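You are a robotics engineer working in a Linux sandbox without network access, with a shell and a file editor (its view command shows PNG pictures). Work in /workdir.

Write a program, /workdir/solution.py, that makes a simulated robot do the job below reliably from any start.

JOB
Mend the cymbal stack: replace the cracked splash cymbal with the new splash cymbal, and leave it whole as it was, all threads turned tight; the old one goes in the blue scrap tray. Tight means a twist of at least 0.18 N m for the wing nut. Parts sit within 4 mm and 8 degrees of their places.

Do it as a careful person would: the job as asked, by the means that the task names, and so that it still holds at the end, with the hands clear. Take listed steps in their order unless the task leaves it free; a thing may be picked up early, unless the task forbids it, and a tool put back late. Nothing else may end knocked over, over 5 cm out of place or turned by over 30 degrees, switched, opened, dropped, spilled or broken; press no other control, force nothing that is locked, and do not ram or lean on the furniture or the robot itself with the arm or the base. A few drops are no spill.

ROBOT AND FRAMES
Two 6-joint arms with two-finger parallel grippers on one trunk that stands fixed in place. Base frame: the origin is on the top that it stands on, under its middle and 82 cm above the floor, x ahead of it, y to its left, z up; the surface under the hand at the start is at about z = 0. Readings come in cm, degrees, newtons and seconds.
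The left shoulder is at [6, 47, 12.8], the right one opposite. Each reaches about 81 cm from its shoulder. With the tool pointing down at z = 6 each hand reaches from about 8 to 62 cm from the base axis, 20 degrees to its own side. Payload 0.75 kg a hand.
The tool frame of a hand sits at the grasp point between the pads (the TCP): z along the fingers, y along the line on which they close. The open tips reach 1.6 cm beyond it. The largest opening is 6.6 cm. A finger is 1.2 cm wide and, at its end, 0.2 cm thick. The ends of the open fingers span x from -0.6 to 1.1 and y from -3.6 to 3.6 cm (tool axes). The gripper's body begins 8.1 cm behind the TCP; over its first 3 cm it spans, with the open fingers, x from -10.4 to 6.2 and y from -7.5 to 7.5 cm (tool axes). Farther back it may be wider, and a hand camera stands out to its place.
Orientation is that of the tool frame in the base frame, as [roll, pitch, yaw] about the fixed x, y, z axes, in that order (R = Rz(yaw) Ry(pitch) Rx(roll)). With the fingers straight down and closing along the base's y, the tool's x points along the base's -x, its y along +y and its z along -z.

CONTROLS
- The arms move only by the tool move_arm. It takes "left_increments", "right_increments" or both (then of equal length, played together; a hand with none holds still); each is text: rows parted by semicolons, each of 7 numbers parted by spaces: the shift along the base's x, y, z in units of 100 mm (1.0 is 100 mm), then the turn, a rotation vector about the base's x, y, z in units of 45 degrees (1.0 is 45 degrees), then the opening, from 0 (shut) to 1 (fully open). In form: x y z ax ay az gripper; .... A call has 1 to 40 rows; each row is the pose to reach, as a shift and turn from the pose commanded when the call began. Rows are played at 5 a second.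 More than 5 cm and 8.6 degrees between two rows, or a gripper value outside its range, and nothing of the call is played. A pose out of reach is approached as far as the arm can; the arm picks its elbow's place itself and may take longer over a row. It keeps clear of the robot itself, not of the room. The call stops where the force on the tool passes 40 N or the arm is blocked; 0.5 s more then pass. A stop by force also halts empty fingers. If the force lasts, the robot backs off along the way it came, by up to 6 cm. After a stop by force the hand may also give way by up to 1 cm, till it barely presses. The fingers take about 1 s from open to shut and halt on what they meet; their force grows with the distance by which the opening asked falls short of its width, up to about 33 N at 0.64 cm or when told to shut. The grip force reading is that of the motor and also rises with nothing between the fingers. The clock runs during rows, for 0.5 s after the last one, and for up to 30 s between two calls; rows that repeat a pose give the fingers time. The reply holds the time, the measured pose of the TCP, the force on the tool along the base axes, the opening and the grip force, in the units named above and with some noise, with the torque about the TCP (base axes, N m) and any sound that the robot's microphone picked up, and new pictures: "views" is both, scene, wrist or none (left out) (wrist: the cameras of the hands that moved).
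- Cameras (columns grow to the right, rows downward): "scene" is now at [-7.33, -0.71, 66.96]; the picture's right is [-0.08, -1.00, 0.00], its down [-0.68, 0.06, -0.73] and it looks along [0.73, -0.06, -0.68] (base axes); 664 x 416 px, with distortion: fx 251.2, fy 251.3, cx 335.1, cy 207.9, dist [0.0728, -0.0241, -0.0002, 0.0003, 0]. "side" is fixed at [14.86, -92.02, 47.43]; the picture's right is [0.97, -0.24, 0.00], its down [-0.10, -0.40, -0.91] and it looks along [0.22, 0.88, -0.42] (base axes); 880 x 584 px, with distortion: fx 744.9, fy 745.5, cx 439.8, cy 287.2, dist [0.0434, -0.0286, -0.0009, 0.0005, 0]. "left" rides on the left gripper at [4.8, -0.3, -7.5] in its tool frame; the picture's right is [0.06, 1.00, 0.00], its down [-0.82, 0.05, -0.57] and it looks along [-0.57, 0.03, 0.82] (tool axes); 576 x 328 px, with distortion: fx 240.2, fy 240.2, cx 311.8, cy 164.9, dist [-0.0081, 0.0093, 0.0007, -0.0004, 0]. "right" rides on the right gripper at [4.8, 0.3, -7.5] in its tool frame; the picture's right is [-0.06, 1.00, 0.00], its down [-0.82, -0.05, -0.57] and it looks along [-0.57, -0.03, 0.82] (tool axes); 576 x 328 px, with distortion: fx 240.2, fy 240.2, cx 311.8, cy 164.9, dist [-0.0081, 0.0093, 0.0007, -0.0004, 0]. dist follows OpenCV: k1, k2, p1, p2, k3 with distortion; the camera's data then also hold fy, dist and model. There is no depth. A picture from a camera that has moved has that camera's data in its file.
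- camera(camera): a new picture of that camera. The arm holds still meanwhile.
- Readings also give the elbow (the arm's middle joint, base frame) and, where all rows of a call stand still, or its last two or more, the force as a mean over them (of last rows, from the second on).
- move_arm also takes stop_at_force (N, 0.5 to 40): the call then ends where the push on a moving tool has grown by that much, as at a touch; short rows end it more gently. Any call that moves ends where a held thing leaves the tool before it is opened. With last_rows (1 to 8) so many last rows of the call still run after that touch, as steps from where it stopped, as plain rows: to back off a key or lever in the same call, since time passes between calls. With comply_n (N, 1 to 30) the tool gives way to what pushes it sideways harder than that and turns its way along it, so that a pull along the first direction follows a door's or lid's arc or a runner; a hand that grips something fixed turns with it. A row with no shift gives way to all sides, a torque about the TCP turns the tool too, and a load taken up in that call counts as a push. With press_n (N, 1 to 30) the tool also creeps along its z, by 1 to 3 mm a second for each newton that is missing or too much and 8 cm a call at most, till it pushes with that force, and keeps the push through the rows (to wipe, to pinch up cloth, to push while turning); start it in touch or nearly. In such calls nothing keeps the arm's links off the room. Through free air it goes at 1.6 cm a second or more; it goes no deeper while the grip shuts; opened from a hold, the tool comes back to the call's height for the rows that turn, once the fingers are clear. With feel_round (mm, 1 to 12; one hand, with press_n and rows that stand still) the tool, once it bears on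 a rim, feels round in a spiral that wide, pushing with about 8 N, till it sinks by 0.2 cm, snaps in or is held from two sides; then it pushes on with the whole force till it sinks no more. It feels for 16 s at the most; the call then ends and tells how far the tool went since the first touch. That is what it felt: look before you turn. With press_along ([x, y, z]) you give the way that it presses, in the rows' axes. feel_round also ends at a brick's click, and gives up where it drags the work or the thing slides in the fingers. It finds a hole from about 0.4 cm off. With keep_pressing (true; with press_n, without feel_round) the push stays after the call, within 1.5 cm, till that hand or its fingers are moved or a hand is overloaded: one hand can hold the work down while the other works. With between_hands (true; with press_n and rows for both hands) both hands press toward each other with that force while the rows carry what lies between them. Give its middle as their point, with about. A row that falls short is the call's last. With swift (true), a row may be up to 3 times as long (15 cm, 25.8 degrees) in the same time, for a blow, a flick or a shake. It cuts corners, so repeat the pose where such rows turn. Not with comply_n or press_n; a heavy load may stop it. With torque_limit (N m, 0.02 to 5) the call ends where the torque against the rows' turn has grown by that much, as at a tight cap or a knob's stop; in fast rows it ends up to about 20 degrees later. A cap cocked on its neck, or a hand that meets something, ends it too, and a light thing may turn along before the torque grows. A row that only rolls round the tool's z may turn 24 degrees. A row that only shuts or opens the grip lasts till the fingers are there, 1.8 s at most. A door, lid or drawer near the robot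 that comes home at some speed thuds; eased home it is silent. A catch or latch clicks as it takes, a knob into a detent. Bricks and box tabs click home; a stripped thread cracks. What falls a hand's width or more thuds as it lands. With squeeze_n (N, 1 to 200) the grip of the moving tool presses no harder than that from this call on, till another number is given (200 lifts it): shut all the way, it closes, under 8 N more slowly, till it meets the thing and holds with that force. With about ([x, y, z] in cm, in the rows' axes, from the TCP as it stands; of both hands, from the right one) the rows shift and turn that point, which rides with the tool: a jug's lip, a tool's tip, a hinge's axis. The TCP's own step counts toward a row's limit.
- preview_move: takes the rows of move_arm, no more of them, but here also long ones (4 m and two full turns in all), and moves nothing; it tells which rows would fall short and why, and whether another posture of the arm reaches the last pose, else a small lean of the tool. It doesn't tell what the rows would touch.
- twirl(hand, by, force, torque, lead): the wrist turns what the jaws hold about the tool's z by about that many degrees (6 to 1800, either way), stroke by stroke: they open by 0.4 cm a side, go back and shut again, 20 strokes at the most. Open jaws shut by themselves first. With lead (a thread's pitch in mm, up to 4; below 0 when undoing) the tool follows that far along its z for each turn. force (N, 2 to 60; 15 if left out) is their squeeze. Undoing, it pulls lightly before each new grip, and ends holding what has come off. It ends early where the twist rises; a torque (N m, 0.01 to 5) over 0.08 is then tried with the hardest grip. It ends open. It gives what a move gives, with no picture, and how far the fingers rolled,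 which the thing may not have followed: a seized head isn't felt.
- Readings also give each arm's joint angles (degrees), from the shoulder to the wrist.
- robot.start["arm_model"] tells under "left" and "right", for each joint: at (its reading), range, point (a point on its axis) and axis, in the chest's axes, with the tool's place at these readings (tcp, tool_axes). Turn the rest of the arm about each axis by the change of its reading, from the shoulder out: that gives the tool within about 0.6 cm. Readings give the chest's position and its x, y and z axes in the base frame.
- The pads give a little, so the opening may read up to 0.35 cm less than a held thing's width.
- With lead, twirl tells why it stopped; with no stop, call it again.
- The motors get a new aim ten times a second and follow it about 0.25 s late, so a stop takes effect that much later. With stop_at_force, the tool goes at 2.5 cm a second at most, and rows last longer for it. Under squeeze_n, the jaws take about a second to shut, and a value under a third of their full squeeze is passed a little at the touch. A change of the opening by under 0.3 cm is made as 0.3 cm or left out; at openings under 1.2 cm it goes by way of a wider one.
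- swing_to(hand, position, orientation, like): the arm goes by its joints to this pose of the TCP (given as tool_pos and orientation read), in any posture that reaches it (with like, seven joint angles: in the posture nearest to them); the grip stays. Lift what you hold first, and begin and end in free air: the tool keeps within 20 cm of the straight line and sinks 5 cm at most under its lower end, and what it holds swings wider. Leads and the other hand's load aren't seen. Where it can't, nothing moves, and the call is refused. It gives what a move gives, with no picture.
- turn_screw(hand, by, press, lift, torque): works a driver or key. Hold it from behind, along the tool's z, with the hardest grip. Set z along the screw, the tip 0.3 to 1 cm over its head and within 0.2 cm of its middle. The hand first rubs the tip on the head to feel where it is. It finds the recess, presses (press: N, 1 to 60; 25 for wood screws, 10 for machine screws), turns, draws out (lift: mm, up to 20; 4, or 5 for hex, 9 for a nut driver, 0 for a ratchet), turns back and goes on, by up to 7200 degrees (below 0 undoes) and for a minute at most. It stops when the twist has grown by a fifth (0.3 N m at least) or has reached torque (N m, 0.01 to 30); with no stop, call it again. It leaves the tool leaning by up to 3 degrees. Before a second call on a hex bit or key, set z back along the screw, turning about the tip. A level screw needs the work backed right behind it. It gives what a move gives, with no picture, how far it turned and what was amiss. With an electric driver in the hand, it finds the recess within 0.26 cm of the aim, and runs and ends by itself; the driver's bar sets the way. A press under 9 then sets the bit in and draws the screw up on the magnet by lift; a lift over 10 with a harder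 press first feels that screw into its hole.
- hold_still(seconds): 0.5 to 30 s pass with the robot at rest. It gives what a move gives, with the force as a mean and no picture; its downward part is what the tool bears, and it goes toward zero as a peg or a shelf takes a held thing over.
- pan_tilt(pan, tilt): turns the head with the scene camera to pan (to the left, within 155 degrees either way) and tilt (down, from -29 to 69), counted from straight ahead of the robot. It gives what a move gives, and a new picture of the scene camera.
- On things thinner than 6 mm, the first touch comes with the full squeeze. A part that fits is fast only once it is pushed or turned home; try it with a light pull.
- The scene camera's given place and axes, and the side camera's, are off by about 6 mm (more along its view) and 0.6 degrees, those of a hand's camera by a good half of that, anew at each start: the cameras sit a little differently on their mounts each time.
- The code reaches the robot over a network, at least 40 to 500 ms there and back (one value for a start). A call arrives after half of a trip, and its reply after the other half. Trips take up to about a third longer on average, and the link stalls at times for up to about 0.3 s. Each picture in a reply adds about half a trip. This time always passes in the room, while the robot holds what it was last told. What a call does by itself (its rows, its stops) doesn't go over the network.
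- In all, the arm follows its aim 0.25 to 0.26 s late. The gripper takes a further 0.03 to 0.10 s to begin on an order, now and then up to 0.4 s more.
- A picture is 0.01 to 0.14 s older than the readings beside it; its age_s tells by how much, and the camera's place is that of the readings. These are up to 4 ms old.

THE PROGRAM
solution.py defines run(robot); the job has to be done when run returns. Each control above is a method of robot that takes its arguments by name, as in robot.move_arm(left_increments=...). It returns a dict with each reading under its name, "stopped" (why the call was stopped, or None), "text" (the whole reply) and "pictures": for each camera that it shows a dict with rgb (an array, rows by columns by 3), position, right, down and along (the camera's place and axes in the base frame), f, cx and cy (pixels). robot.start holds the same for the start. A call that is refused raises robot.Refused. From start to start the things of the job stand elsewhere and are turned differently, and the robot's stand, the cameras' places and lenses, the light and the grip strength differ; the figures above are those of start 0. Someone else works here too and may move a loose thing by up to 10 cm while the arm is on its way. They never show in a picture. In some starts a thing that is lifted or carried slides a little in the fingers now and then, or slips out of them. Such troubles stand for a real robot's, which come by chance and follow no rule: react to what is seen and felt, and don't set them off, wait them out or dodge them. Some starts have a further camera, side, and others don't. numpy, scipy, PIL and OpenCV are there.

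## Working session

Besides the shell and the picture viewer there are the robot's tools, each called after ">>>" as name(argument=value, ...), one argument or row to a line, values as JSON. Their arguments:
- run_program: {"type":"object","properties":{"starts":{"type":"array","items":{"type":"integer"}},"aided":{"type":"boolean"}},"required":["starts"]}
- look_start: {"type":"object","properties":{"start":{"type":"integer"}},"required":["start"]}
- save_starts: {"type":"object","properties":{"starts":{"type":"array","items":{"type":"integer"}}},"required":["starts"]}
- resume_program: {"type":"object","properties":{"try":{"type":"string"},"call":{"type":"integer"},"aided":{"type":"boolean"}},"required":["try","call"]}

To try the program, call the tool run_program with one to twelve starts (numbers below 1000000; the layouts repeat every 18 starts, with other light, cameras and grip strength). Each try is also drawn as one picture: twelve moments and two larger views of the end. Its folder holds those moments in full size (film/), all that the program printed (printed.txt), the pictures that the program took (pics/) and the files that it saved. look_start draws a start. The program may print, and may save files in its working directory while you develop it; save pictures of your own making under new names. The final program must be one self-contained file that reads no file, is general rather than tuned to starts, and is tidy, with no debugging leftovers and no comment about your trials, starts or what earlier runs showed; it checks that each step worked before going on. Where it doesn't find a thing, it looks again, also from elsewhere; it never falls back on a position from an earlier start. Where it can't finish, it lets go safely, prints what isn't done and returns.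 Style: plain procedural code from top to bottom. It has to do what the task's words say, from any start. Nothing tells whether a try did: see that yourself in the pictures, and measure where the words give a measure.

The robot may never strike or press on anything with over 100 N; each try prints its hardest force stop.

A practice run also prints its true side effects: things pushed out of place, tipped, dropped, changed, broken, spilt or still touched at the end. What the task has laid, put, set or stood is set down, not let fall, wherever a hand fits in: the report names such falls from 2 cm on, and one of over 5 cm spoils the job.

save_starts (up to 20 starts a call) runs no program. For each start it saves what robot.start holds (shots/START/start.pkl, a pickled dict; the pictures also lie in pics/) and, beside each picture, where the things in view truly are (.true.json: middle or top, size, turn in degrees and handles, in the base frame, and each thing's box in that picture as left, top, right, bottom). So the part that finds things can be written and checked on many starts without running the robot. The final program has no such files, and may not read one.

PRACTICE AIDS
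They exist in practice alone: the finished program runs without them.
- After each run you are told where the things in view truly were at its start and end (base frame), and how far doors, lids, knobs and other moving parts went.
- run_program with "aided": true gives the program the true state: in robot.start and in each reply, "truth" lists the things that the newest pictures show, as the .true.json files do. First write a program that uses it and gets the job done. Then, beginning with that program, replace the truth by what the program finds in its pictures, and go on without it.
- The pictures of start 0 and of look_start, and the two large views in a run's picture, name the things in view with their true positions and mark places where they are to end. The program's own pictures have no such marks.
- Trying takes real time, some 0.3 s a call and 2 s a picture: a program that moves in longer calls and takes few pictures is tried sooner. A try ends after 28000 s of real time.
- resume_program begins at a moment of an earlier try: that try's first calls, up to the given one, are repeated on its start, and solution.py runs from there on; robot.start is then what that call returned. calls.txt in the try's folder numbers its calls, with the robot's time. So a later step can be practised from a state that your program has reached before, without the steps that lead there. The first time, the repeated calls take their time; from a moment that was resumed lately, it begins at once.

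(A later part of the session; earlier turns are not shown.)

```bash
cd /workdir && cat src/c_room.py src/z_run.py
```

```text
# ---------------------------------------------------------------------- keeping clear of things

# Points on the hand's surface in the tool frame: rail, cameras and wrist.
HAND_POINTS = np.array(
    [(x, y, z) for x in (-2.4, 2.4) for y in (-7.5, -3.7, 0, 3.7, 7.5) for z in (-7.9, -10.9)]
    + [(x, y, z) for x in (-10.4, -7) for y in (-2.5, 2.5) for z in (-9, -14.5)]
    + [(6.2, y, z) for y in (-1.3, 1.3) for z in (-7, -10)]
    + [(x, y, z) for x in (-3.2, 3.2) for y in (-3, 3) for z in (-14, -18, -22)], float)
# Sections through a finger: z, the span along x, and the thickness outward from the pad.
FINGER_SECTIONS = np.array([(-6.2, -2.4, 2.6, 2.5), (-4.2, -2.0, 3.0, 2.5), (-1.5, -1.4, 1.8, 1.3), (1.7, -0.45, 0.95, 0.25)])
FINGER = np.array([(np.interp(z, *FINGER_SECTIONS.T[[0, x]]), out * np.interp(z, *FINGER_SECTIONS.T[[0, 3]]), z)
                   for z in np.arange(1.7, -6.4, -0.8) for x in (1, 2) for out in (0, 1)])


def finger_points(width, side):
    return (FINGER + [0, width / 2, 0]) * [1, side, 1]


def both_fingers(width):
    return np.vstack([finger_points(width, 1), finger_points(width, -1)])


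def cylinder_gap(points, middle, radius, low, high):
    across = np.hypot(points[:, 0] - middle[0], points[:, 1] - middle[1]) - radius
    along = np.maximum(low - points[:, 2], points[:, 2] - high)
    return np.where((across > 0) & (along > 0), np.hypot(across, along), np.maximum(across, along))


def rod_gap(points, first, last, radius):
    share = np.clip((points - first) @ (last - first) / np.sum((last - first) ** 2), 0, 1)
    return np.linalg.norm(points - first - share[:, None] * (last - first), axis=1) - radius


def faces_of(part, local):
    """The heights of the part's lower and upper faces at these points of its own frame."""
    if not part.is_cymbal:
        return 0.0, part.height
    out = np.hypot(local[..., 0], local[..., 1])
    cone = np.clip(part.radius - out, 0, part.radius - DOME_RADIUS) * np.tan(np.radians(part.slope))
    return cone, np.maximum(cone + 0.2, np.interp(out, [2.5, DOME_RADIUS + 1], [part.height, 0]))


def part_gap(part, points):
    local = carry(inverse(part.pose), points)
    return cylinder_gap(local, (0, 0), part.radius, *faces_of(part, local))


def hand_points(arm, tool, fingers=True):
    points = [HAND_POINTS]
    if fingers:
        points.append(both_fingers(max(arm.width, 6.6 * arm.opening)))
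        if arm.held:
            points.append(carry(arm.held.in_hand, arm.held.hull))
    return carry(tool, np.vstack(points))


def things_gaps(cell, points, but=None):
    """How far each of these points stays from the stand, the pegs, the tray's walls and the parts."""
    local = carry(inverse(cell.board), points)
    gaps = [cylinder_gap(local, cell.stand, BASE_RADIUS, 0, BASE_TOP), cylinder_gap(local, cell.stand, 0.6, 0, ROD_TOP),
            cylinder_gap(local, NEW_PEG, 1.6, 0, 7.5), cylinder_gap(local, SPARE_PEG, 1.6, 0, 6.5)]
    x, y, z = carry(inverse(cell.tray), points).T
    gaps.append(np.maximum(np.abs(np.maximum(np.abs(x), np.abs(y)) - TRAY_WIDTH / 2 + 0.1) - 0.2, z - TRAY_TOP))
    gaps += [part_gap(part, points) for part in cell.parts if part.pose is not None and part is not but]
    return np.min(gaps, axis=0)


def off_mat(cell, points):
    return (np.abs(carry(inverse(cell.board), points)[..., :2] - MAT_MIDDLE) - np.array(MAT_SIZE) / 2).max(axis=-1)


def resting_cymbals(cell):
    return [part for part in cell.parts if part.is_cymbal and part.pose is not None]


def floor_under(cell, points, but=None):
    """The height of what lies under these points: the table, the mat, the tray or a cymbal."""
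    over_tray = np.abs(carry(inverse(cell.tray), points)[..., :2]).max(axis=-1) < TRAY_WIDTH / 2
    floor = np.where(over_tray, TRAY_FLOOR, np.where(off_mat(cell, points) < 0, MAT_TOP, 0.0))
    for part in resting_cymbals(cell):
        local = carry(inverse(part.pose), points)
        above = local[..., 2] - faces_of(part, local)[1]
        over = (np.hypot(local[..., 0], local[..., 1]) < part.radius) & (above > -0.3) & (part is not but)
        floor = np.where(over, np.maximum(floor, points[..., 2] - above), floor)
    return floor


def obstacle_gaps(cell, points):
    """How far each point stays from the things on the table, the leaflet, the wall, the mast and the arms' feet."""
    x, y, z = carry(inverse(cell.board), points).T
    gaps = [things_gaps(cell, points), np.maximum.reduce([0.83 * (13 - x) + 0.55 * z, z - 27, np.abs(y) - 34]), 33 - x,
            rod_gap(points, np.zeros(3), cell.mast_top, 3.0), cylinder_gap(points, (0, 0), 5.5, 0, 9)]
    return np.min(gaps + [cylinder_gap(points, arm.points[0], 11, 0, 9) for arm in cell.arms.values()], axis=0)


def room_gap(cell, points):
    return min(obstacle_gaps(cell, points).min(), (points[:, 2] - MAT_TOP * (off_mat(cell, points) < 4)).min())


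def clearance(cell, arm, angles, fingers=True):
    """The least room that the arm has at these angles; joints near a limit count as little room."""
    tool = true_tool(arm, angles)
    points = hand_points(arm, tool, fingers)
    joints = chain(arm, angles)[1]
    gaps = [room_gap(cell, points), room_gap(cell, joints[2:5]) - 3.5,
            rod_gap(points, joints[0], joints[1], 5.0).min(), rod_gap(points, joints[1], joints[2], 3.5).min(),
            (angles[4] - 12) / 2, (117 - angles[4]) / 2, (angles[2] - 20) / 2, (158 - angles[2]) / 2,
            (angles - arm.limits[:, 0]).min() / 2, (arm.limits[:, 1] - angles).min() / 2]
    other = other_arm(cell, arm)
    joints = chain(other, other.angles)[1]
    gaps += [rod_gap(points, joints[i], joints[j], 4.5).min() for i, j in ((1, 2), (2, 4))]
    others = hand_points(other, true_tool(other), fingers)
    gaps.append(np.sqrt(((points[:, None] - others) ** 2).sum(axis=2).min()) - 2)
    return min(gaps)


def room_at(cell, arm, pose, fingers=True):
    """The arm's clearance with the tool at this pose; none if it is out of reach."""
    angles = angles_for(arm, pose)
    return 0.0 if angles is None else clearance(cell, arm, angles, fingers)


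def other_arm(cell, arm):
    return cell.arms["left" if arm.name == "right" else "right"]


def line_is_clear(cell, arm, first, last, least):
    """The line keeps 2.5 cm of room; near an end, no less than that end has."""
    count = int(np.abs((last - first) * [1, 1, 1, 0.5, 0.5, 0.3]).max() / 2.5) + 2
    for k in sorted(range(1, count), key=lambda k: k % 4):
        wanted = min(2.5, least[0] - 0.2 + 0.3 * k, least[1] - 0.2 + 0.3 * (count - k))
        if clearance(cell, arm, first + (last - first) * k / count) < wanted:
            return False
    return True


def detours(arm, first, goal, width):
    """Postures that lie beside and above the direct way, the nearest first."""
    chance = np.random.default_rng(0)
    ends = true_tool(arm, first), true_tool(arm, goal)
    vias = []
    for share in chance.uniform(-0.1, 1.1, 200):
        pose = between(*ends, share)
        aside = width * chance.normal([0, 0, 7, 0, 0, 0], [5, 5, 5, 12, 12, 12])
        vias.append(angles_for(arm, nudge(aside, pose[:3, 3]) @ pose))
        vias.append(first + (goal - first) * share + width * chance.normal([0, -8, -8, 0, 0, 0], 15))

    def length(via):
        place = true_tool(arm, via)[:3, 3]
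        return sum(np.linalg.norm(place - end[:3, 3]) + 0.15 * np.linalg.norm(via - angles)
                   for end, angles in zip(ends, (first, goal)))

    return sorted((via for via in vias if via is not None), key=length)


def route(cell, arm, goal):
    """Corners in joint space of a clear way to the goal, or None."""
    first = arm.angles
    room = clearance(cell, arm, first), clearance(cell, arm, goal)
    if line_is_clear(cell, arm, first, goal, room):
        return [goal]
    ends = [[], []]
    for via in (via for width in (1, 2) for via in detours(arm, first, goal, width)):
        if clearance(cell, arm, via) < 3:
            continue
        reached = line_is_clear(cell, arm, first, via, (room[0], 3)), line_is_clear(cell, arm, via, goal, (3, room[1]))
        if all(reached):
            return [via, goal]
        for end in (0, 1):
            if reached[end]:
                ends[end].append(via)
                for partner in ends[1 - end][:2] + ends[1 - end][2:][-2:]:
                    if line_is_clear(cell, arm, via, partner, (3, 3)):
                        return [via, partner, goal] if end == 0 else [partner, via, goal]
    return None


def travel(cell, arm, pose, opening=None):
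    """Takes the tool to the pose by a clear way."""
    for _ in range(3):
        if not arm.in_step:
            get_in_step(cell, arm)
        goal = angles_for(arm, pose)
        corners = None if goal is None else route(cell, arm, goal)
        if corners is None:
            trace("no route", arm.angles, goal, clearance(cell, arm, arm.angles), goal is not None and clearance(cell, arm, goal))  #dev
            break
        step = 2.0 if arm.held else 3.0
        path = sum((in_rows(arm, a, b, step) for a, b in zip([arm.angles] + corners, corners)), [])
        stopped = play(cell, arm, path, opening)
        if not stopped and np.linalg.norm(true_tool(arm)[:3, 3] - pose[:3, 3]) < 1.5:
            return
    raise Missed(f"the {arm.name} arm finds no clear way")


# --------------------------------------------------------------------------------------- the job

def set_up(cell):
    """Raises the hands out of the head's view, finds the board and learns the arms' errors."""
    if resumed(cell): return  #dev
    cell.arms = {name: set_up_arm(cell.robot.start, name) for name in HANDS}
    set_up_parts(cell)
    take_readings(cell, cell.robot.start)
    for arm in cell.arms.values():
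        get_in_step(cell, arm)
        play(cell, arm, in_rows(arm, arm.angles, angles_for(arm, rest_pose(arm))))
    find_board(cell)
    trace("board", cell.board[:3, 3], azimuth_of(cell.board[:3, 0]), cell.head_error[:3, 3], rotation_vector(cell.head_error))  #dev
    for arm in cell.arms.values():
        learn_arm(cell, arm)
        trace("errors", arm.errors)  #dev
        stand_by(cell, arm)


def hands_by_choice(cell):
    """A free hand comes before a busy one, and else the one that is nearer to the stand."""
    return sorted((nut_arm(cell), other_arm(cell, nut_arm(cell))), key=lambda arm: bool(arm.held))


def hand_for(cell, part):
    if part.is_cymbal:
        return cell.arms["right" if part is cell.cracked else "left"]
    if on_rod(cell, part):
        return hands_by_choice(cell)[0]
    rooms = {}
    for arm in hands_by_choice(cell):
        stand_by(cell, other_arm(cell, arm))
        enough = 0.65 if arm.held else 1.3
        rooms[arm.name] = min(enough, roomiest(cell, arm, small_grips(cell, arm, part), enough).room)
        if rooms[arm.name] == enough:
            break
    return cell.arms[max(rooms, key=rooms.get)]


def take(cell, part):
    """Sees to it that a hand holds the part, with the other hand out of its way."""
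    arm = holder_of(cell, part) or hand_for(cell, part)
    if arm.held not in (None, part):
        hand_over(cell, arm)
    stand_by(cell, other_arm(cell, arm))
    if part is cell.nut and on_rod(cell, part):
        unscrew_nut(cell, arm)
    elif not arm.held:
        (pick_cymbal if part.is_cymbal else pick_small)(cell, arm, part)
    return arm


def things_left(cell):
    """What the job still lacks, as far as the places of the parts are known."""
    left = [f"the {part.name} is not on the rod" for part in cell.order if not on_rod(cell, part)]
    left += [f"the {part.name} lies askew" for part in stack_of(cell) if part.is_cymbal and lean_of(part) > ASKEW]
    left += ["the cracked splash is not in the scrap tray"] * (not in_tray(cell, cell.cracked))
    return left + ["the wing nut is not tight"] * (not cell.tight)


def inspect(cell):
    """With both hands clear, looks once more at the cymbals and the tray. Tells whether all is well."""
    for arm in cell.arms.values():
        stand_by(cell, arm)
    see_tray(cell)
    view = look(cell, "scene")
    for part in (cell.bell, cell.new, cell.cracked):
        if not see_again(cell, view, part, 0.3 if on_rod(cell, part) else 1.0):
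            part.pose = None
    return not things_left(cell)


def next_step(cell):
    """Does the next thing that the places of the parts call for. Tells whether the job is done."""
    lost = [part for part in cell.parts if pose_now(cell, part) is None]
    stack = stack_of(cell)
    sound = stack == cell.order[:len(stack)] and not any(part.is_cymbal and lean_of(part) > ASKEW for part in stack[:-1])
    due = cell.order[len(stack)] if sound and len(stack) < 4 and in_tray(cell, cell.cracked) else None
    spare = [arm for arm in cell.arms.values()
             if arm.held in (cell.nut, cell.felt) and (arm.held is not due or lean_in_hand(due) > UPRIGHT)]
    strays = [part for part in (cell.nut, cell.felt) if lies_on_something(cell, part)]
    trace("STEP", [part.name for part in stack], "lost", [part.name for part in lost], "held", [arm.held and arm.held.name for arm in cell.arms.values()])  #dev
    checkpoint(cell, "step")  #dev
    if lost:
        find_part(cell, lost[0])
    elif spare:
        park(cell, spare[0])
    elif strays:
        take(cell, strays[0])
    elif not sound:
        take(cell, stack[-1])
    elif not in_tray(cell, cell.cracked):
        lay_in_tray(cell, take(cell, cell.cracked))
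    elif stack and stack[-1].is_cymbal and lean_of(stack[-1]) > ASKEW:
        nudge_level(cell, hands_by_choice(cell)[0], stack[-1])
    elif due and not holder_of(cell, due):
        take(cell, due)
    elif due:
        put_on_rod(cell, take(cell, due), due.seat + THREAD_LENGTH * (due is cell.nut))
    elif not cell.tight:
        tighten_nut(cell, nut_arm(cell))
    else:
        return inspect(cell)
    return False


def attempt(cell, action, *arguments):
    """Does the action and returns what it returns, or reports what went wrong with it."""
    try:
        return action(cell, *arguments)
    except (Missed, cell.robot.Refused) as trouble:
        print(f"Setback: {trouble}.")
        trace("MISSED", trouble)  #dev
        cell.setbacks += 1
        return None


def mend(cell):
    for _ in range(80):
        setbacks = cell.setbacks
        if attempt(cell, next_step):
            return
        if cell.setbacks > 15:
            break
        if cell.setbacks > setbacks:
            for arm in cell.arms.values():
                attempt(cell, back_off, arm)
                if arm.held in (cell.nut, cell.felt):
                    attempt(cell, park, arm)
            see_stand(cell)
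    raise Unfinished("too many steps went wrong")


def put_everything_down(cell):
    for arm, _ in product(cell.arms.values(), range(3)):
        attempt(cell, back_off, arm)
        if arm.held:
            attempt(cell, lay_aside if arm.held.is_cymbal else park, arm)
        attempt(cell, stand_by, arm)


def run(robot):
    robot = Logged(robot)  #dev
    cell = SimpleNamespace(robot=robot, setbacks=0)
    try:
        set_up(cell)
    except (Unfinished, Missed, robot.Refused) as trouble:
        print(f"Nothing is done: {trouble}.")
        return
    try:
        mend(cell)
        print("Done: the new splash is on the stack, the wing nut is tight, the cracked splash is in the tray.")
    except Unfinished as trouble:
        put_everything_down(cell)
        print(f"Stopped, because {trouble}. Not done: {'; '.join(things_left(cell)) or 'the last check'}.")
```

```bash
cd /workdir && cat src/g_handle.py
```

```text
# ------------------------------------------------------------------------ taking and setting down

def plan_of(poses, room=9.0, **details):
    return SimpleNamespace(poses=poses, room=room, **details)


def roomiest(cell, arm, plans, enough):
    """The first of these plans whose tool poses all leave enough room, else the roomiest."""
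    best = plan_of([], 0.6)
    for plan in plans:
        path = []
        for pose in plan.poses:
            angles = angles_for(arm, pose) if plan.room > best.room else None
            if angles is None or (path and np.abs(angles - path[-1]).max() > 60):
                break
            plan.room = min(plan.room, clearance(cell, arm, angles, fingers=False))
            path.append(angles)
        if len(path) == len(plan.poses) and plan.room > best.room:
            best = plan
        if best.room >= enough:
            break
    return best


def best_plan(cell, arm, plans, enough=2.5):
    best = roomiest(cell, arm, plans, enough)
    trace("plan", arm.name, {k: v for k, v in vars(best).items() if np.isscalar(v)})  #dev
    if not best.poses:
        raise Missed(f"the {arm.name} arm has no room for the next move")
    return best


def azimuths(arm, place, step=15, first=0):
    """All headings of the hand, from the one straight out from the shoulder."""
    outward = azimuth_of(place - arm.points[0]) + first
    return [outward + turn for turn in sorted(range(-180, 180, step), key=abs)]


def backed(pose, distance):
    return pose @ pose_of((0, 0, -distance))


def held_at(part, place, azimuth, tilt=0.0):
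    """The tool pose that holds the part's entry at this place, its far side tilted down."""
    x, z = part.in_hand[0, :3], part.in_hand[2, :3]
    ahead = z if abs(z[2]) < 0.95 else -x
    axes = rotation(heading(azimuth + 90) * tilt) @ rotation(UP * (azimuth - azimuth_of(ahead)))
    return pose_of(place - axes[:, 2] * part.entry, axes) @ inverse(part.in_hand)


def take_hold(cell, arm, part, in_hand, widths):
    """Shuts the fingers, and checks by their opening that the part is between them."""
    opening = arm.opening
    set_fingers(cell, arm, 0.0, rows=4, squeeze_n=200 if part.is_cymbal else part.squeeze)
    trace("shut", part.name, arm.width, cell.reply[arm.name + "_gripper_force"])  #dev
    if not widths[0] < arm.width < widths[1]:
        set_fingers(cell, arm, opening)
        return False
    note_held(arm, part, in_hand)
    return True


def finger_room(cell, part, poses, opening):
    points = np.vstack([carry(pose, both_fingers(6.6 * opening)) for pose in poses])
    if (points[:, 2] - floor_under(cell, points, but=part)).min() < 0.15:
        return 0.0
    return 9.0 if on_rod(cell, part) and not part.is_cymbal else 3 * things_gaps(cell, points, but=part).min()


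def tip_height(cell, pose):
    """How far the open fingertips are above the ground."""
    points = carry(pose, both_fingers(6.6))
    return (points[:, 2] - floor_under(cell, points)).min()


# A grip names the point between the pads, how far the hand stays back from it, and the widths to expect.
FELT_SIDE, FELT_TIPS = ((0, 0, 1.5), 0.9, (2.3, 3.6)), ((0, 0, 1.4), 1.3, (2.3, 3.6))
WING_ENDS, WING_FACES = ((0, 0, 1.8), 0.5, (4.8, 5.5)), ((0, -2.0, 1.9), 0.8, (0.25, 0.7))
CROSSWISE = ((0, 0, 1.3), 0.9, (1.5, 3.6))


def grip_ways(cell, arm, part):
    """Ways to grip the felt or the nut: the part's turn, the hand's attitude, the grip and the most room it counts for.

    A part that has fallen over is gripped from as near its top as may be, or else crosswise. In a tight
    place the hand may come askew: the part then turns a little as the fingers shut.
    """
    if lean_of(part) > UPRIGHT:
        level, grip = turning((0, -lean_of(part), 0)), FELT_SIDE if part is cell.felt else WING_ENDS
        turns = list(product(range(45, 136, 15), (0, 180)))
        return ([(level, (180, pitch, roll), grip, 1.4 - pitch / 300) for pitch, roll in turns]
                + [(level, (90, pitch, roll), CROSSWISE, 0.9) for pitch, roll in turns])
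    if part is cell.felt:
        spins = [turning(UP * (azimuth - azimuth_of(part.pose[:3, 0]))) for azimuth in azimuths(arm, part.pose[:3, 3], 10)]
        return ([(spin, (0, pitch, roll), FELT_SIDE, 9)
                 for roll, pitch, spin in product((0, 180), (60, 75, 45, 90), spins[::2])]
                + [(spin @ turning((skew, 0, 0), FELT_TIPS[0]), (0, pitch, 0), FELT_TIPS, 1.2 - abs(skew) / 100)
                   for skew, pitch, spin in product((0, 15, -15), (60, 48, 36), spins)])
    turns = list(product((0, 180), (90, 75, 60, 48, 36), (np.eye(4), turning(UP * 180))))
    return ([(turn, (0, pitch, roll), WING_ENDS, 9 if pitch > 40 else 1.4) for roll, pitch, turn in turns]
            + [(turn, (90, pitch, roll), WING_FACES, 1.3 if roll else 1.1) for roll, pitch, turn in turns]
            + [(turn @ turning(UP * skew, grip[0]), (azimuth, pitch, roll), grip, 1.0 - abs(skew) / 200)
               for azimuth, grip, skews in ((0, WING_ENDS, (12, -12)), (90, WING_FACES, (15, -15, 30, -30, 45, -45)))
               for skew in skews for roll, pitch, turn in turns])


def way_out(cell, part, pose):
    """The hand's way from this grip into the open: up the rod, or out from under the cymbals' rims and back."""
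    if on_rod(cell, part):
        return [shifted(pose, UP * (ROD_TOP + 2.5 - part.pose[2, 3]))]
    outward = (middle_of(part, part.pose) - on_stand(cell, 0)[:3, 3]) * [1, 1, 0]
    lacking = SPLASH.radius + part.radius + 1.2 - np.linalg.norm(outward) if part.pose[2, 3] < SPLASH_RIM else 0
    raised = shifted(pose, UP * 0.8 + unit(outward) * max(0, lacking))
    return [shifted(pose, UP * 0.8), raised, backed(raised, 2.5), backed(raised, 5)]


def small_grips(cell, arm, part):
    outward = azimuth_of(cell.board[:3, 3] - arm.points[0])
    for margin, (turn, attitude, (middle, back, widths), merit) in product((1.6, 0.8), grip_ways(cell, arm, part)):
        spin = turn if lean_of(part) <= UPRIGHT else np.eye(4)
        pose = part.pose @ backed(pose_of(carry(spin, middle), turn[:3, :3] @ tool_axes(*attitude)), back)
        pose = shifted(pose, UP * max(0, 0.25 - tip_height(cell, pose)))
        opening, away = min(1.0, (widths[1] + margin) / 6.6), way_out(cell, part, pose)
        room = min(merit, 2 * margin, finger_room(cell, part, [pose, backed(pose, 2), backed(pose, 4)], opening))
        if room > 0:
            past_rod = pose_of(on_stand(cell, ROD_TOP + 5)[:3, 3] + 3 * heading(outward), tool_axes(outward, *attitude[1:]))
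            carried = np.vstack([carry(other @ inverse(pose) @ part.pose, part.hull) for other in away[-2:]])
            room = min(room, 1.5 + room_at(cell, arm, past_rod, fingers=False), 3 * things_gaps(cell, carried, but=part).min())
            yield plan_of([backed(pose, 5), pose] + away, room, spin=spin, opening=opening, widths=widths)


def pick_small(cell, arm, part):
    plan = best_plan(cell, arm, small_grips(cell, arm, part))
    expected = part.pose
    travel(cell, arm, plan.poses[0], plan.opening)
    if not see_again(cell, look(cell, arm.name), part):
        part.pose = None
        raise Missed(f"the {part.name} is not where it was")
    if np.linalg.norm(part.pose[:3, 3] - expected[:3, 3]) > 0.8:
        raise Missed(f"the {part.name} has moved")
    hover, grip = (part.pose @ inverse(expected) @ pose for pose in plan.poses[:2])
    glide(cell, arm, backed(grip, 2.5), grip, step=0.6)
    settle(cell, arm, grip, (0.12, 0.12, 0.2))
    set_fingers(cell, arm, min(plan.opening, (plan.widths[1] + 0.4) / 6.6))
    away, step = way_out(cell, part, true_tool(arm)), 0.3 if on_rod(cell, part) else 0.5
    in_hand, middle = inverse(true_tool(arm)) @ part.pose @ plan.spin, UP * part.height / 2
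    if part is cell.felt and in_hand[2, 2] > 0:
        in_hand = in_hand @ turning((0, 180, 0), middle)
    if not take_hold(cell, arm, part, shifted(in_hand, carry(in_hand, middle) * [0, -1, 0]), plan.widths):
        glide(cell, arm, hover)
        raise Missed(f"the fingers missed the {part.name}")
    glide(cell, arm, *away, step=step)
    see_held(cell, arm)


def loose(arm):
    """The opening that frees the part in the fingers."""
    return min(1.0, (arm.width + 2.2) / 6.6)


def lean_in_hand(part):
    return angle_between(part.in_hand[:3, 2], -UP)


def grounded(cell, part, pose):
    """The tool pose that sets the part, turned as in this pose, on the ground, or as near it as the fingertips allow."""
    tool, lowest = pose @ inverse(part.in_hand), carry(pose, part.corners)[:, 2].min()
    return shifted(tool, UP * max(pose[2, 3] - lowest, 0.2 - tip_height(cell, tool)))


def parking_poses(cell, arm):
    """Poses in which to set the held part down, each with the most room that it counts for.

    A part that is held askew goes to the open table, as upright as may be or with its top to the side.
    """
    part = arm.held
    if lean_in_hand(part) > UPRIGHT:
        spot = on_board(cell, 5, 48 * arm.side, 0)[:3, 3]
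        for tilt, azimuth, spin in product((12, 25, 40, 90, 114, 180), azimuths(arm, spot, 30, 105), (0, 180)):
            yield pose_of(spot) @ turning(UP * azimuth) @ turning((0, tilt, 0)) @ turning(UP * spin), 1.6 - tilt / 300
        return
    for y in (1, -7, 6) if part is cell.felt else (-7, 6.5, 1):
        spot = on_board(cell, -13, y, MAT_TOP)[:3, 3]
        for azimuth in azimuths(arm, spot):
            yield held_at(part, spot, azimuth) @ part.in_hand, 2 * things_gaps(cell, part.hull + spot).min()


def park(cell, arm):
    """Stands the nut or the felt on the mat in front of the stack."""
    part, plans = arm.held, []
    for rest, room in parking_poses(cell, arm):
        pose = grounded(cell, part, rest)
        room = min(room, finger_room(cell, part, [shifted(pose, UP * 0.3)], loose(arm)))
        plans.append(plan_of([shifted(pose, UP * 4), pose, backed(pose, 5)], room, rest=rest))
    plan = best_plan(cell, arm, plans)
    travel(cell, arm, plan.poses[0])
    see_held(cell, arm)
    pose = grounded(cell, part, plan.rest)
    glide(cell, arm, shifted(pose, UP * 0.5))
    settle(cell, arm, shifted(pose, UP * 0.5), (0.3, 0.3, 0.2))
    glide(cell, arm, shifted(pose, -UP * 0.15), step=0.2)
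    release_small(cell, arm, plan.rest[2, 3])


def release_small(cell, arm, height):
    part, tool = arm.held, true_tool(arm)
    pose = tool @ part.in_hand
    stands = angle_between(pose[:3, 2], UP) < UPRIGHT
    let_go(arm, pose_of([*pose[:2, 3], height], rotation(UP * azimuth_of(pose[:3, 0]))) if stands else None)
    set_fingers(cell, arm, loose(arm))
    glide(cell, arm, backed(tool, 5), step=0.7)
    if stands and not see_again(cell, look(cell, arm.name), part):
        part.pose = None
        raise Missed(f"the {part.name} did not stay where it was set")
    if stands and abs(part.pose[2, 3] - height) < 0.5:
        part.pose[2, 3] = height


# A cymbal is pinched by its rim, one finger under it. It is tipped for this, so that the hand
# stays above the table. If it sags in the pinch it is tipped farther, but no more than is needed:
# each tilt comes with the most room that it is credited with.

TIP = 20.0
TILTS = {TIP: 9.0, 24.0: 1.3, 28.0: 1.2, 33.0: 1.1, 40.0: 1.0}
PINCH_WIDTHS = (0.07, 0.45)


def pinch_on(part, azimuth, roll):
    """The tool's pose in the frame of a cymbal that it pinches."""
    axes = tool_axes(azimuth, -part.slope, roll)
    return pose_of(-part.radius * heading(azimuth) + axes[:, 2] * 0.6, axes)


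def lower_tip_at(tip, azimuth, pitch, roll):
    """The pose of the open hand whose lower fingertip is at this place."""
    axes = tool_axes(azimuth, pitch, roll)
    return pose_of(tip - axes @ [0, -3.3 * np.sign(axes[2, 1]), 1.6], axes)


def scoop_poses(part, pose, azimuth, pitch, roll):
    """The open hand's way to having its lower fingertip under the rim of a resting cymbal."""
    ahead = unit(heading(azimuth) - pose[:3, 2] * (heading(azimuth) @ pose[:3, 2]))
    tip = pose[:3, 3] + ahead * (2.0 - part.radius) - UP * (0.45 + 2.0 * np.tan(np.radians(pitch)))
    under = lower_tip_at(tip, azimuth, pitch, roll)
    return [shifted(under, UP * 4 - 3 * heading(azimuth)), shifted(under, -3 * heading(azimuth)), under]


def cymbal_grips(cell, part, headings):
    entry = carry(part.pose, UP * part.entry)
    lift = ROD_TOP + 3 - entry[2] if on_rod(cell, part) else 7
    for azimuth, pitch, roll in product(headings, (18, 26), (90, -90)):
        tipping = turning(heading(azimuth + 90) * TIP, entry + 1.5 * heading(azimuth))
        pinch = tipping @ pose_of(entry - UP * part.entry) @ pinch_on(part, azimuth, roll)
        poses = scoop_poses(part, part.pose, azimuth, pitch, roll) + [pinch, shifted(pinch, UP * lift)]
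        yield plan_of(poses, azimuth=azimuth, pitch=pitch, roll=roll)


def see_cymbal(cell, arm, part, lean):
    if not any(see_again(cell, look(cell, name), part, 0.2, lean) for name in (arm.name, "scene")):
        part.pose = None
        raise Missed(f"the {part.name} is not where it should be")


def pick_cymbal(cell, arm, part):
    headings = [-arm.side * (90 + turn) for turn in sorted(range(-60, 61, 10), key=abs)]
    plan = best_plan(cell, arm, cymbal_grips(cell, part, headings))
    travel(cell, arm, plan.poses[0], 1.0)
    see_cymbal(cell, arm, part, 3.0)
    plan = next(other for other in cymbal_grips(cell, part, [plan.azimuth])
                if (other.pitch, other.roll) == (plan.pitch, plan.roll))
    hover, before, under, pinch, lifted = plan.poses
    glide(cell, arm, before)
    settle(cell, arm, before, (0.2, 0.2, 0.15))
    glide(cell, arm, under, step=0.5)
    glide(cell, arm, pinch, opening=0.4, step=0.4)
    if not take_hold(cell, arm, part, inverse(pinch_on(part, plan.azimuth, plan.roll)), PINCH_WIDTHS):
        glide(cell, arm, under, before, hover, opening=1.0, step=0.5)
        raise Missed(f"the fingers missed the {part.name}")
    part.roll = plan.roll
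    glide(cell, arm, lifted, step=0.3)


def thread_onto_rod(cell, arm, over_rod):
    """Lowers the held part's hole over the rod's end, feeling round for it if it catches there."""
    part = arm.held
    glide(cell, arm, over_rod(ROD_TOP + 1.3), step=0.6)
    see_held(cell, arm)
    glide(cell, arm, over_rod(ROD_TOP + 0.4), step=0.25)
    settle(cell, arm, over_rod(ROD_TOP + 0.4), (0.07, 0.07, 0.25), carry(part.in_hand, UP * part.entry))
    in_hand, pressing = part.in_hand, over_rod(ROD_TOP - 1.0)
    glide(cell, arm, pressing, step=0.2)
    for radius in (0.25, 0.4, 0.55, None):
        see_held(cell, arm)
        trace("entry", entry_of(cell, part), arm.force)  #dev
        if entry_of(cell, part)[2] < ROD_TOP - 0.5:
            return np.linalg.norm(entry_of(cell, part)[:2]) < 0.6
        if radius:
            glide(cell, arm, *(shifted(pressing, radius * heading(turn)) for turn in range(0, 400, 45)), pressing, step=0.2)
    part.in_hand = in_hand
    return False


def put_on_rod(cell, arm, height):
    """Slides the held part down the rod until it rests at this height, and lets go of it."""
    part = arm.held
    seat, lowest = on_stand(cell, height), height + part.entry + (0.4 if part.is_cymbal else -0.1)

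    def over_rod(level, way):
        return held_at(part, on_stand(cell, level)[:3, 3], *way)

    def plans():
        for tilt, azimuth in product(TILTS if part.is_cymbal else [0.0], azimuths(arm, seat[:3, 3], 10)):
            high, low = over_rod(ROD_TOP + 3, (azimuth, tilt)), over_rod(lowest, (azimuth, tilt))
            away = scoop_poses(part, seat, azimuth, 14, part.roll)[::-1] if part.is_cymbal else [backed(low, 5)]
            yield plan_of([high, low] + away, TILTS.get(tilt, 9.0), way=(azimuth, tilt))

    plan = best_plan(cell, arm, plans(), 2.0 if part.is_cymbal else 2.5)
    travel(cell, arm, plan.poses[0])
    if not thread_onto_rod(cell, arm, lambda level: over_rod(level, plan.way)):
        glide(cell, arm, over_rod(ROD_TOP + 3, plan.way), step=0.4)
        raise Missed(f"the {part.name} did not go over the rod")
    glide(cell, arm, over_rod(lowest, plan.way), step=0.25)
    trace("lowest", entry_of(cell, part), arm.force)  #dev
    if part.is_cymbal:
        let_go(arm, seat)
        set_fingers(cell, arm, 0.5)
        under, before, hover = plan.poses[2:]
        glide(cell, arm, under, opening=1.0, step=0.3)
        glide(cell, arm, before, hover, step=0.6)
        see_cymbal(cell, arm, part, 4.0)
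    else:
        release_small(cell, arm, height)
    if not on_rod(cell, part):
        raise Missed(f"the {part.name} is not on the rod")


def nudge_level(cell, arm, part):
    """A cymbal lies askew while its hole hangs on the rod's sleeve: a push at its low side frees it."""
    stand_by(cell, other_arm(cell, arm))
    for push in range(5):
        lean = part.pose[:3, 2]
        low = unit(lean * [1, 1, 0])
        rim = on_stand(cell, part.pose[2, 3] - part.radius * (lean @ low))[:3, 3] + low * part.radius
        plans = []
        for pitch, azimuth in product((70, 55, 85), azimuths(arm, rim)):
            axes = tool_axes(azimuth, pitch, 0)
            fingers = both_fingers(0) @ axes.T
            fingers -= UP * (fingers[:, 2].min() + 0.7)
            pose = pose_of(rim + fingers[0] - axes @ FINGER[0] - low * (fingers[fingers[:, 2] < 0.4] @ low).min(), axes)
            poses = [shifted(pose, low + UP * 4), shifted(pose, low), shifted(pose, -low * (0.55 + 0.15 * push))]
            plans.append(plan_of(poses, finger_room(cell, part, poses, 0.0)))
        above, beside, pushing = best_plan(cell, arm, plans).poses
        travel(cell, arm, above, 0.0)
        glide(cell, arm, beside, step=0.6)
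        settle(cell, arm, beside, (0.2, 0.2, 0.15), UP * 1.6)
        glide(cell, arm, pushing, step=0.15)
        trace("push", carry(inverse(cell.board), carry(true_tool(arm), UP * 1.6)), carry(inverse(cell.board), carry(pushing, UP * 1.6)))  #dev
        glide(cell, arm, beside, above, step=0.5)
        stand_by(cell, arm)
        if not see_again(cell, look(cell, "scene"), part, 0.2, 3.0, [on_stand(cell, part.seat), part.pose]):
            break
        if lean_of(part) < ASKEW:
            return
    part.pose = None
    raise Missed(f"the {part.name} does not lie level")


def stand_by(cell, arm):
    """Takes the hand, with what it holds, out of the other hand's way."""
    x, y, z = true_tool(arm)[:3, 3]
    if y * arm.side > 30 and z > 24 and (arm.held or arm.opening == 1):
        return None
    if not arm.held:
        return travel(cell, arm, rest_pose(arm), 1.0)
    places = [np.array([x, y * arm.side, z]) for z in (24, 28) for y in (32, 26) for x in (30, 34)]
    plans = (plan_of([held_at(arm.held, place, azimuth, 35)]) for place in places for azimuth in azimuths(arm, place)[:3])
    return travel(cell, arm, best_plan(cell, arm, plans, 3).poses[0])


def hand_over(cell, giver):
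    """Passes the cymbal to the other hand, which pinches the opposite side of its rim."""
    part, taker = giver.held, other_arm(cell, giver)
    stand_by(cell, taker)
    plans = []
    for x, z, turn in product((30, 34, 38), (24, 28), (80, 70, 60)):
        place, azimuth = np.array([x, 0, z]), turn * giver.side
        pinch = pose_of(place - UP * part.entry) @ pinch_on(part, azimuth, 90)
        if all(room_at(cell, taker, backed(pinch, distance), fingers=False) > 2.5 for distance in (0, 6)):
            plans.append(plan_of([held_at(part, place, -azimuth)], azimuth=azimuth))
    plan = best_plan(cell, giver, plans)
    travel(cell, giver, plan.poses[0])
    see_held(cell, giver)
    pose = pose_now(cell, part)
    grip = pinch_on(part, plan.azimuth, 90)
    pinch = pose_of(pose[:3, 3], axes_from(pose[:3, 2], heading(0))) @ grip
    travel(cell, taker, backed(pinch, 6), 1.0)
    glide(cell, taker, pinch)
    settle(cell, taker, pinch, (0.2, 0.2, 0.15))
    if giver.held is not part or not take_hold(cell, taker, part, inverse(grip), PINCH_WIDTHS):
        glide(cell, taker, backed(pinch, 6))
        raise Missed(f"the {taker.name} hand did not get hold of the {part.name}")
    giver.held, part.roll = None, 90
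    set_fingers(cell, giver, 1.0)
    glide(cell, giver, backed(true_tool(giver), 6))


def laying_plans(part, ground, headings):
    """The far rim is set on the ground and the near rim is let down on the lower finger.

    That finger then stands up and leaves toward a corner, where the rim cannot follow it.
    """
    for tilt, azimuth in product(TILTS, headings):
        ahead, aside = heading(azimuth), heading(azimuth + 90)
        far = ground[:3, 3] + ahead * (part.radius + 0.5)
        near = far - ahead * 2 * part.radius
        down = held_at(part, far, azimuth, tilt + 1)
        rim = carry(down @ part.in_hand, part.hull[:18])
        lowest = rim[rim[:, 2].argmin()]
        down = shifted(down, far - lowest + aside * (aside @ (lowest - rim.mean(axis=0))))
        corners = carry(ground, 0.92 * part.radius * np.array(list(product((-1, 1), (-1, 1), [0]))))
        corner = corners[(corners @ ahead).argmin()]
        tips = [(near + ahead * 2.7 + UP * 0.41 * part.radius, 24), (near + ahead * 1.8 + UP * 2.0, 45),
                (near + ahead + UP * 1.2, 62), (corner + UP * 1.1, 70), (corner + UP * 7, 70)]
        yield plan_of([shifted(down, UP * 6), shifted(down, UP * 0.7), down]
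                      + [lower_tip_at(tip, azimuth, pitch, part.roll) for tip, pitch in tips],
                      TILTS[tilt], azimuth=azimuth, ground=ground)


def lay_flat(cell, arm, plan):
    glide(cell, arm, plan.poses[1])
    settle(cell, arm, plan.poses[1], (0.2, 0.2, 0.2))
    glide(cell, arm, plan.poses[2], step=0.2)
    let_go(arm, plan.ground)
    set_fingers(cell, arm, 0.4)
    for pose in plan.poses[3:]:
        glide(cell, arm, pose, opening=1.0, step=0.5)
    stand_by(cell, arm)


def lay_in_tray(cell, arm):
    part = arm.held

    def plans(*headings):
        return laying_plans(part, cell.tray @ pose_of(UP * TRAY_FLOOR), headings)

    see_held(cell, arm)
    see_tray(cell)
    plan = best_plan(cell, arm, plans(110, 100, 120, 90, 130, 80, 70, 60))
    travel(cell, arm, plan.poses[0])
    see_held(cell, arm)
    moved = see_tray(cell)
    if moved is None or moved > 1.5:
        stand_by(cell, arm)
        raise Missed("the scrap tray is not where it was")
    lay_flat(cell, arm, best_plan(cell, arm, plans(plan.azimuth)))
    if not see_again(cell, look(cell, "scene"), part, 1.0, 2.0) or not in_tray(cell, part):
        raise Missed(f"the {part.name} does not lie flat in the tray")


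def lay_aside(cell, arm):
    """Lays the held cymbal on the table beside the board."""
    headings = [-arm.side * turn for turn in range(-60, 121, 30)]
    grounds = [on_board(cell, x, y * arm.side, 0) for y in (50, 55) for x in (5, 10, 0, 15)]
    plan = best_plan(cell, arm, (plan for ground in grounds for plan in laying_plans(arm.held, ground, headings)))
    travel(cell, arm, plan.poses[0])
    lay_flat(cell, arm, plan)


def back_off(cell, arm):
    """After a mishap: lets go of anything on the rod, and draws the hand back from the work."""
    part = arm.held
    if part and not round_rod(cell, part):
        return
    if part:
        drop = max(0, entry_of(cell, part)[2] - part.seat - part.entry - 0.5)
        play(cell, arm, line_of(arm, [shifted(true_tool(arm), -UP * drop)], 0.3))
        let_go(arm, None)
    if clearance(cell, arm, arm.angles) < 2.5:
        set_fingers(cell, arm, 1.0)
        for distance in (6, 4, 2):
            if room_at(cell, arm, backed(true_tool(arm), distance), fingers=False) > 0.3:
                return glide(cell, arm, backed(true_tool(arm), distance), step=0.6)
```

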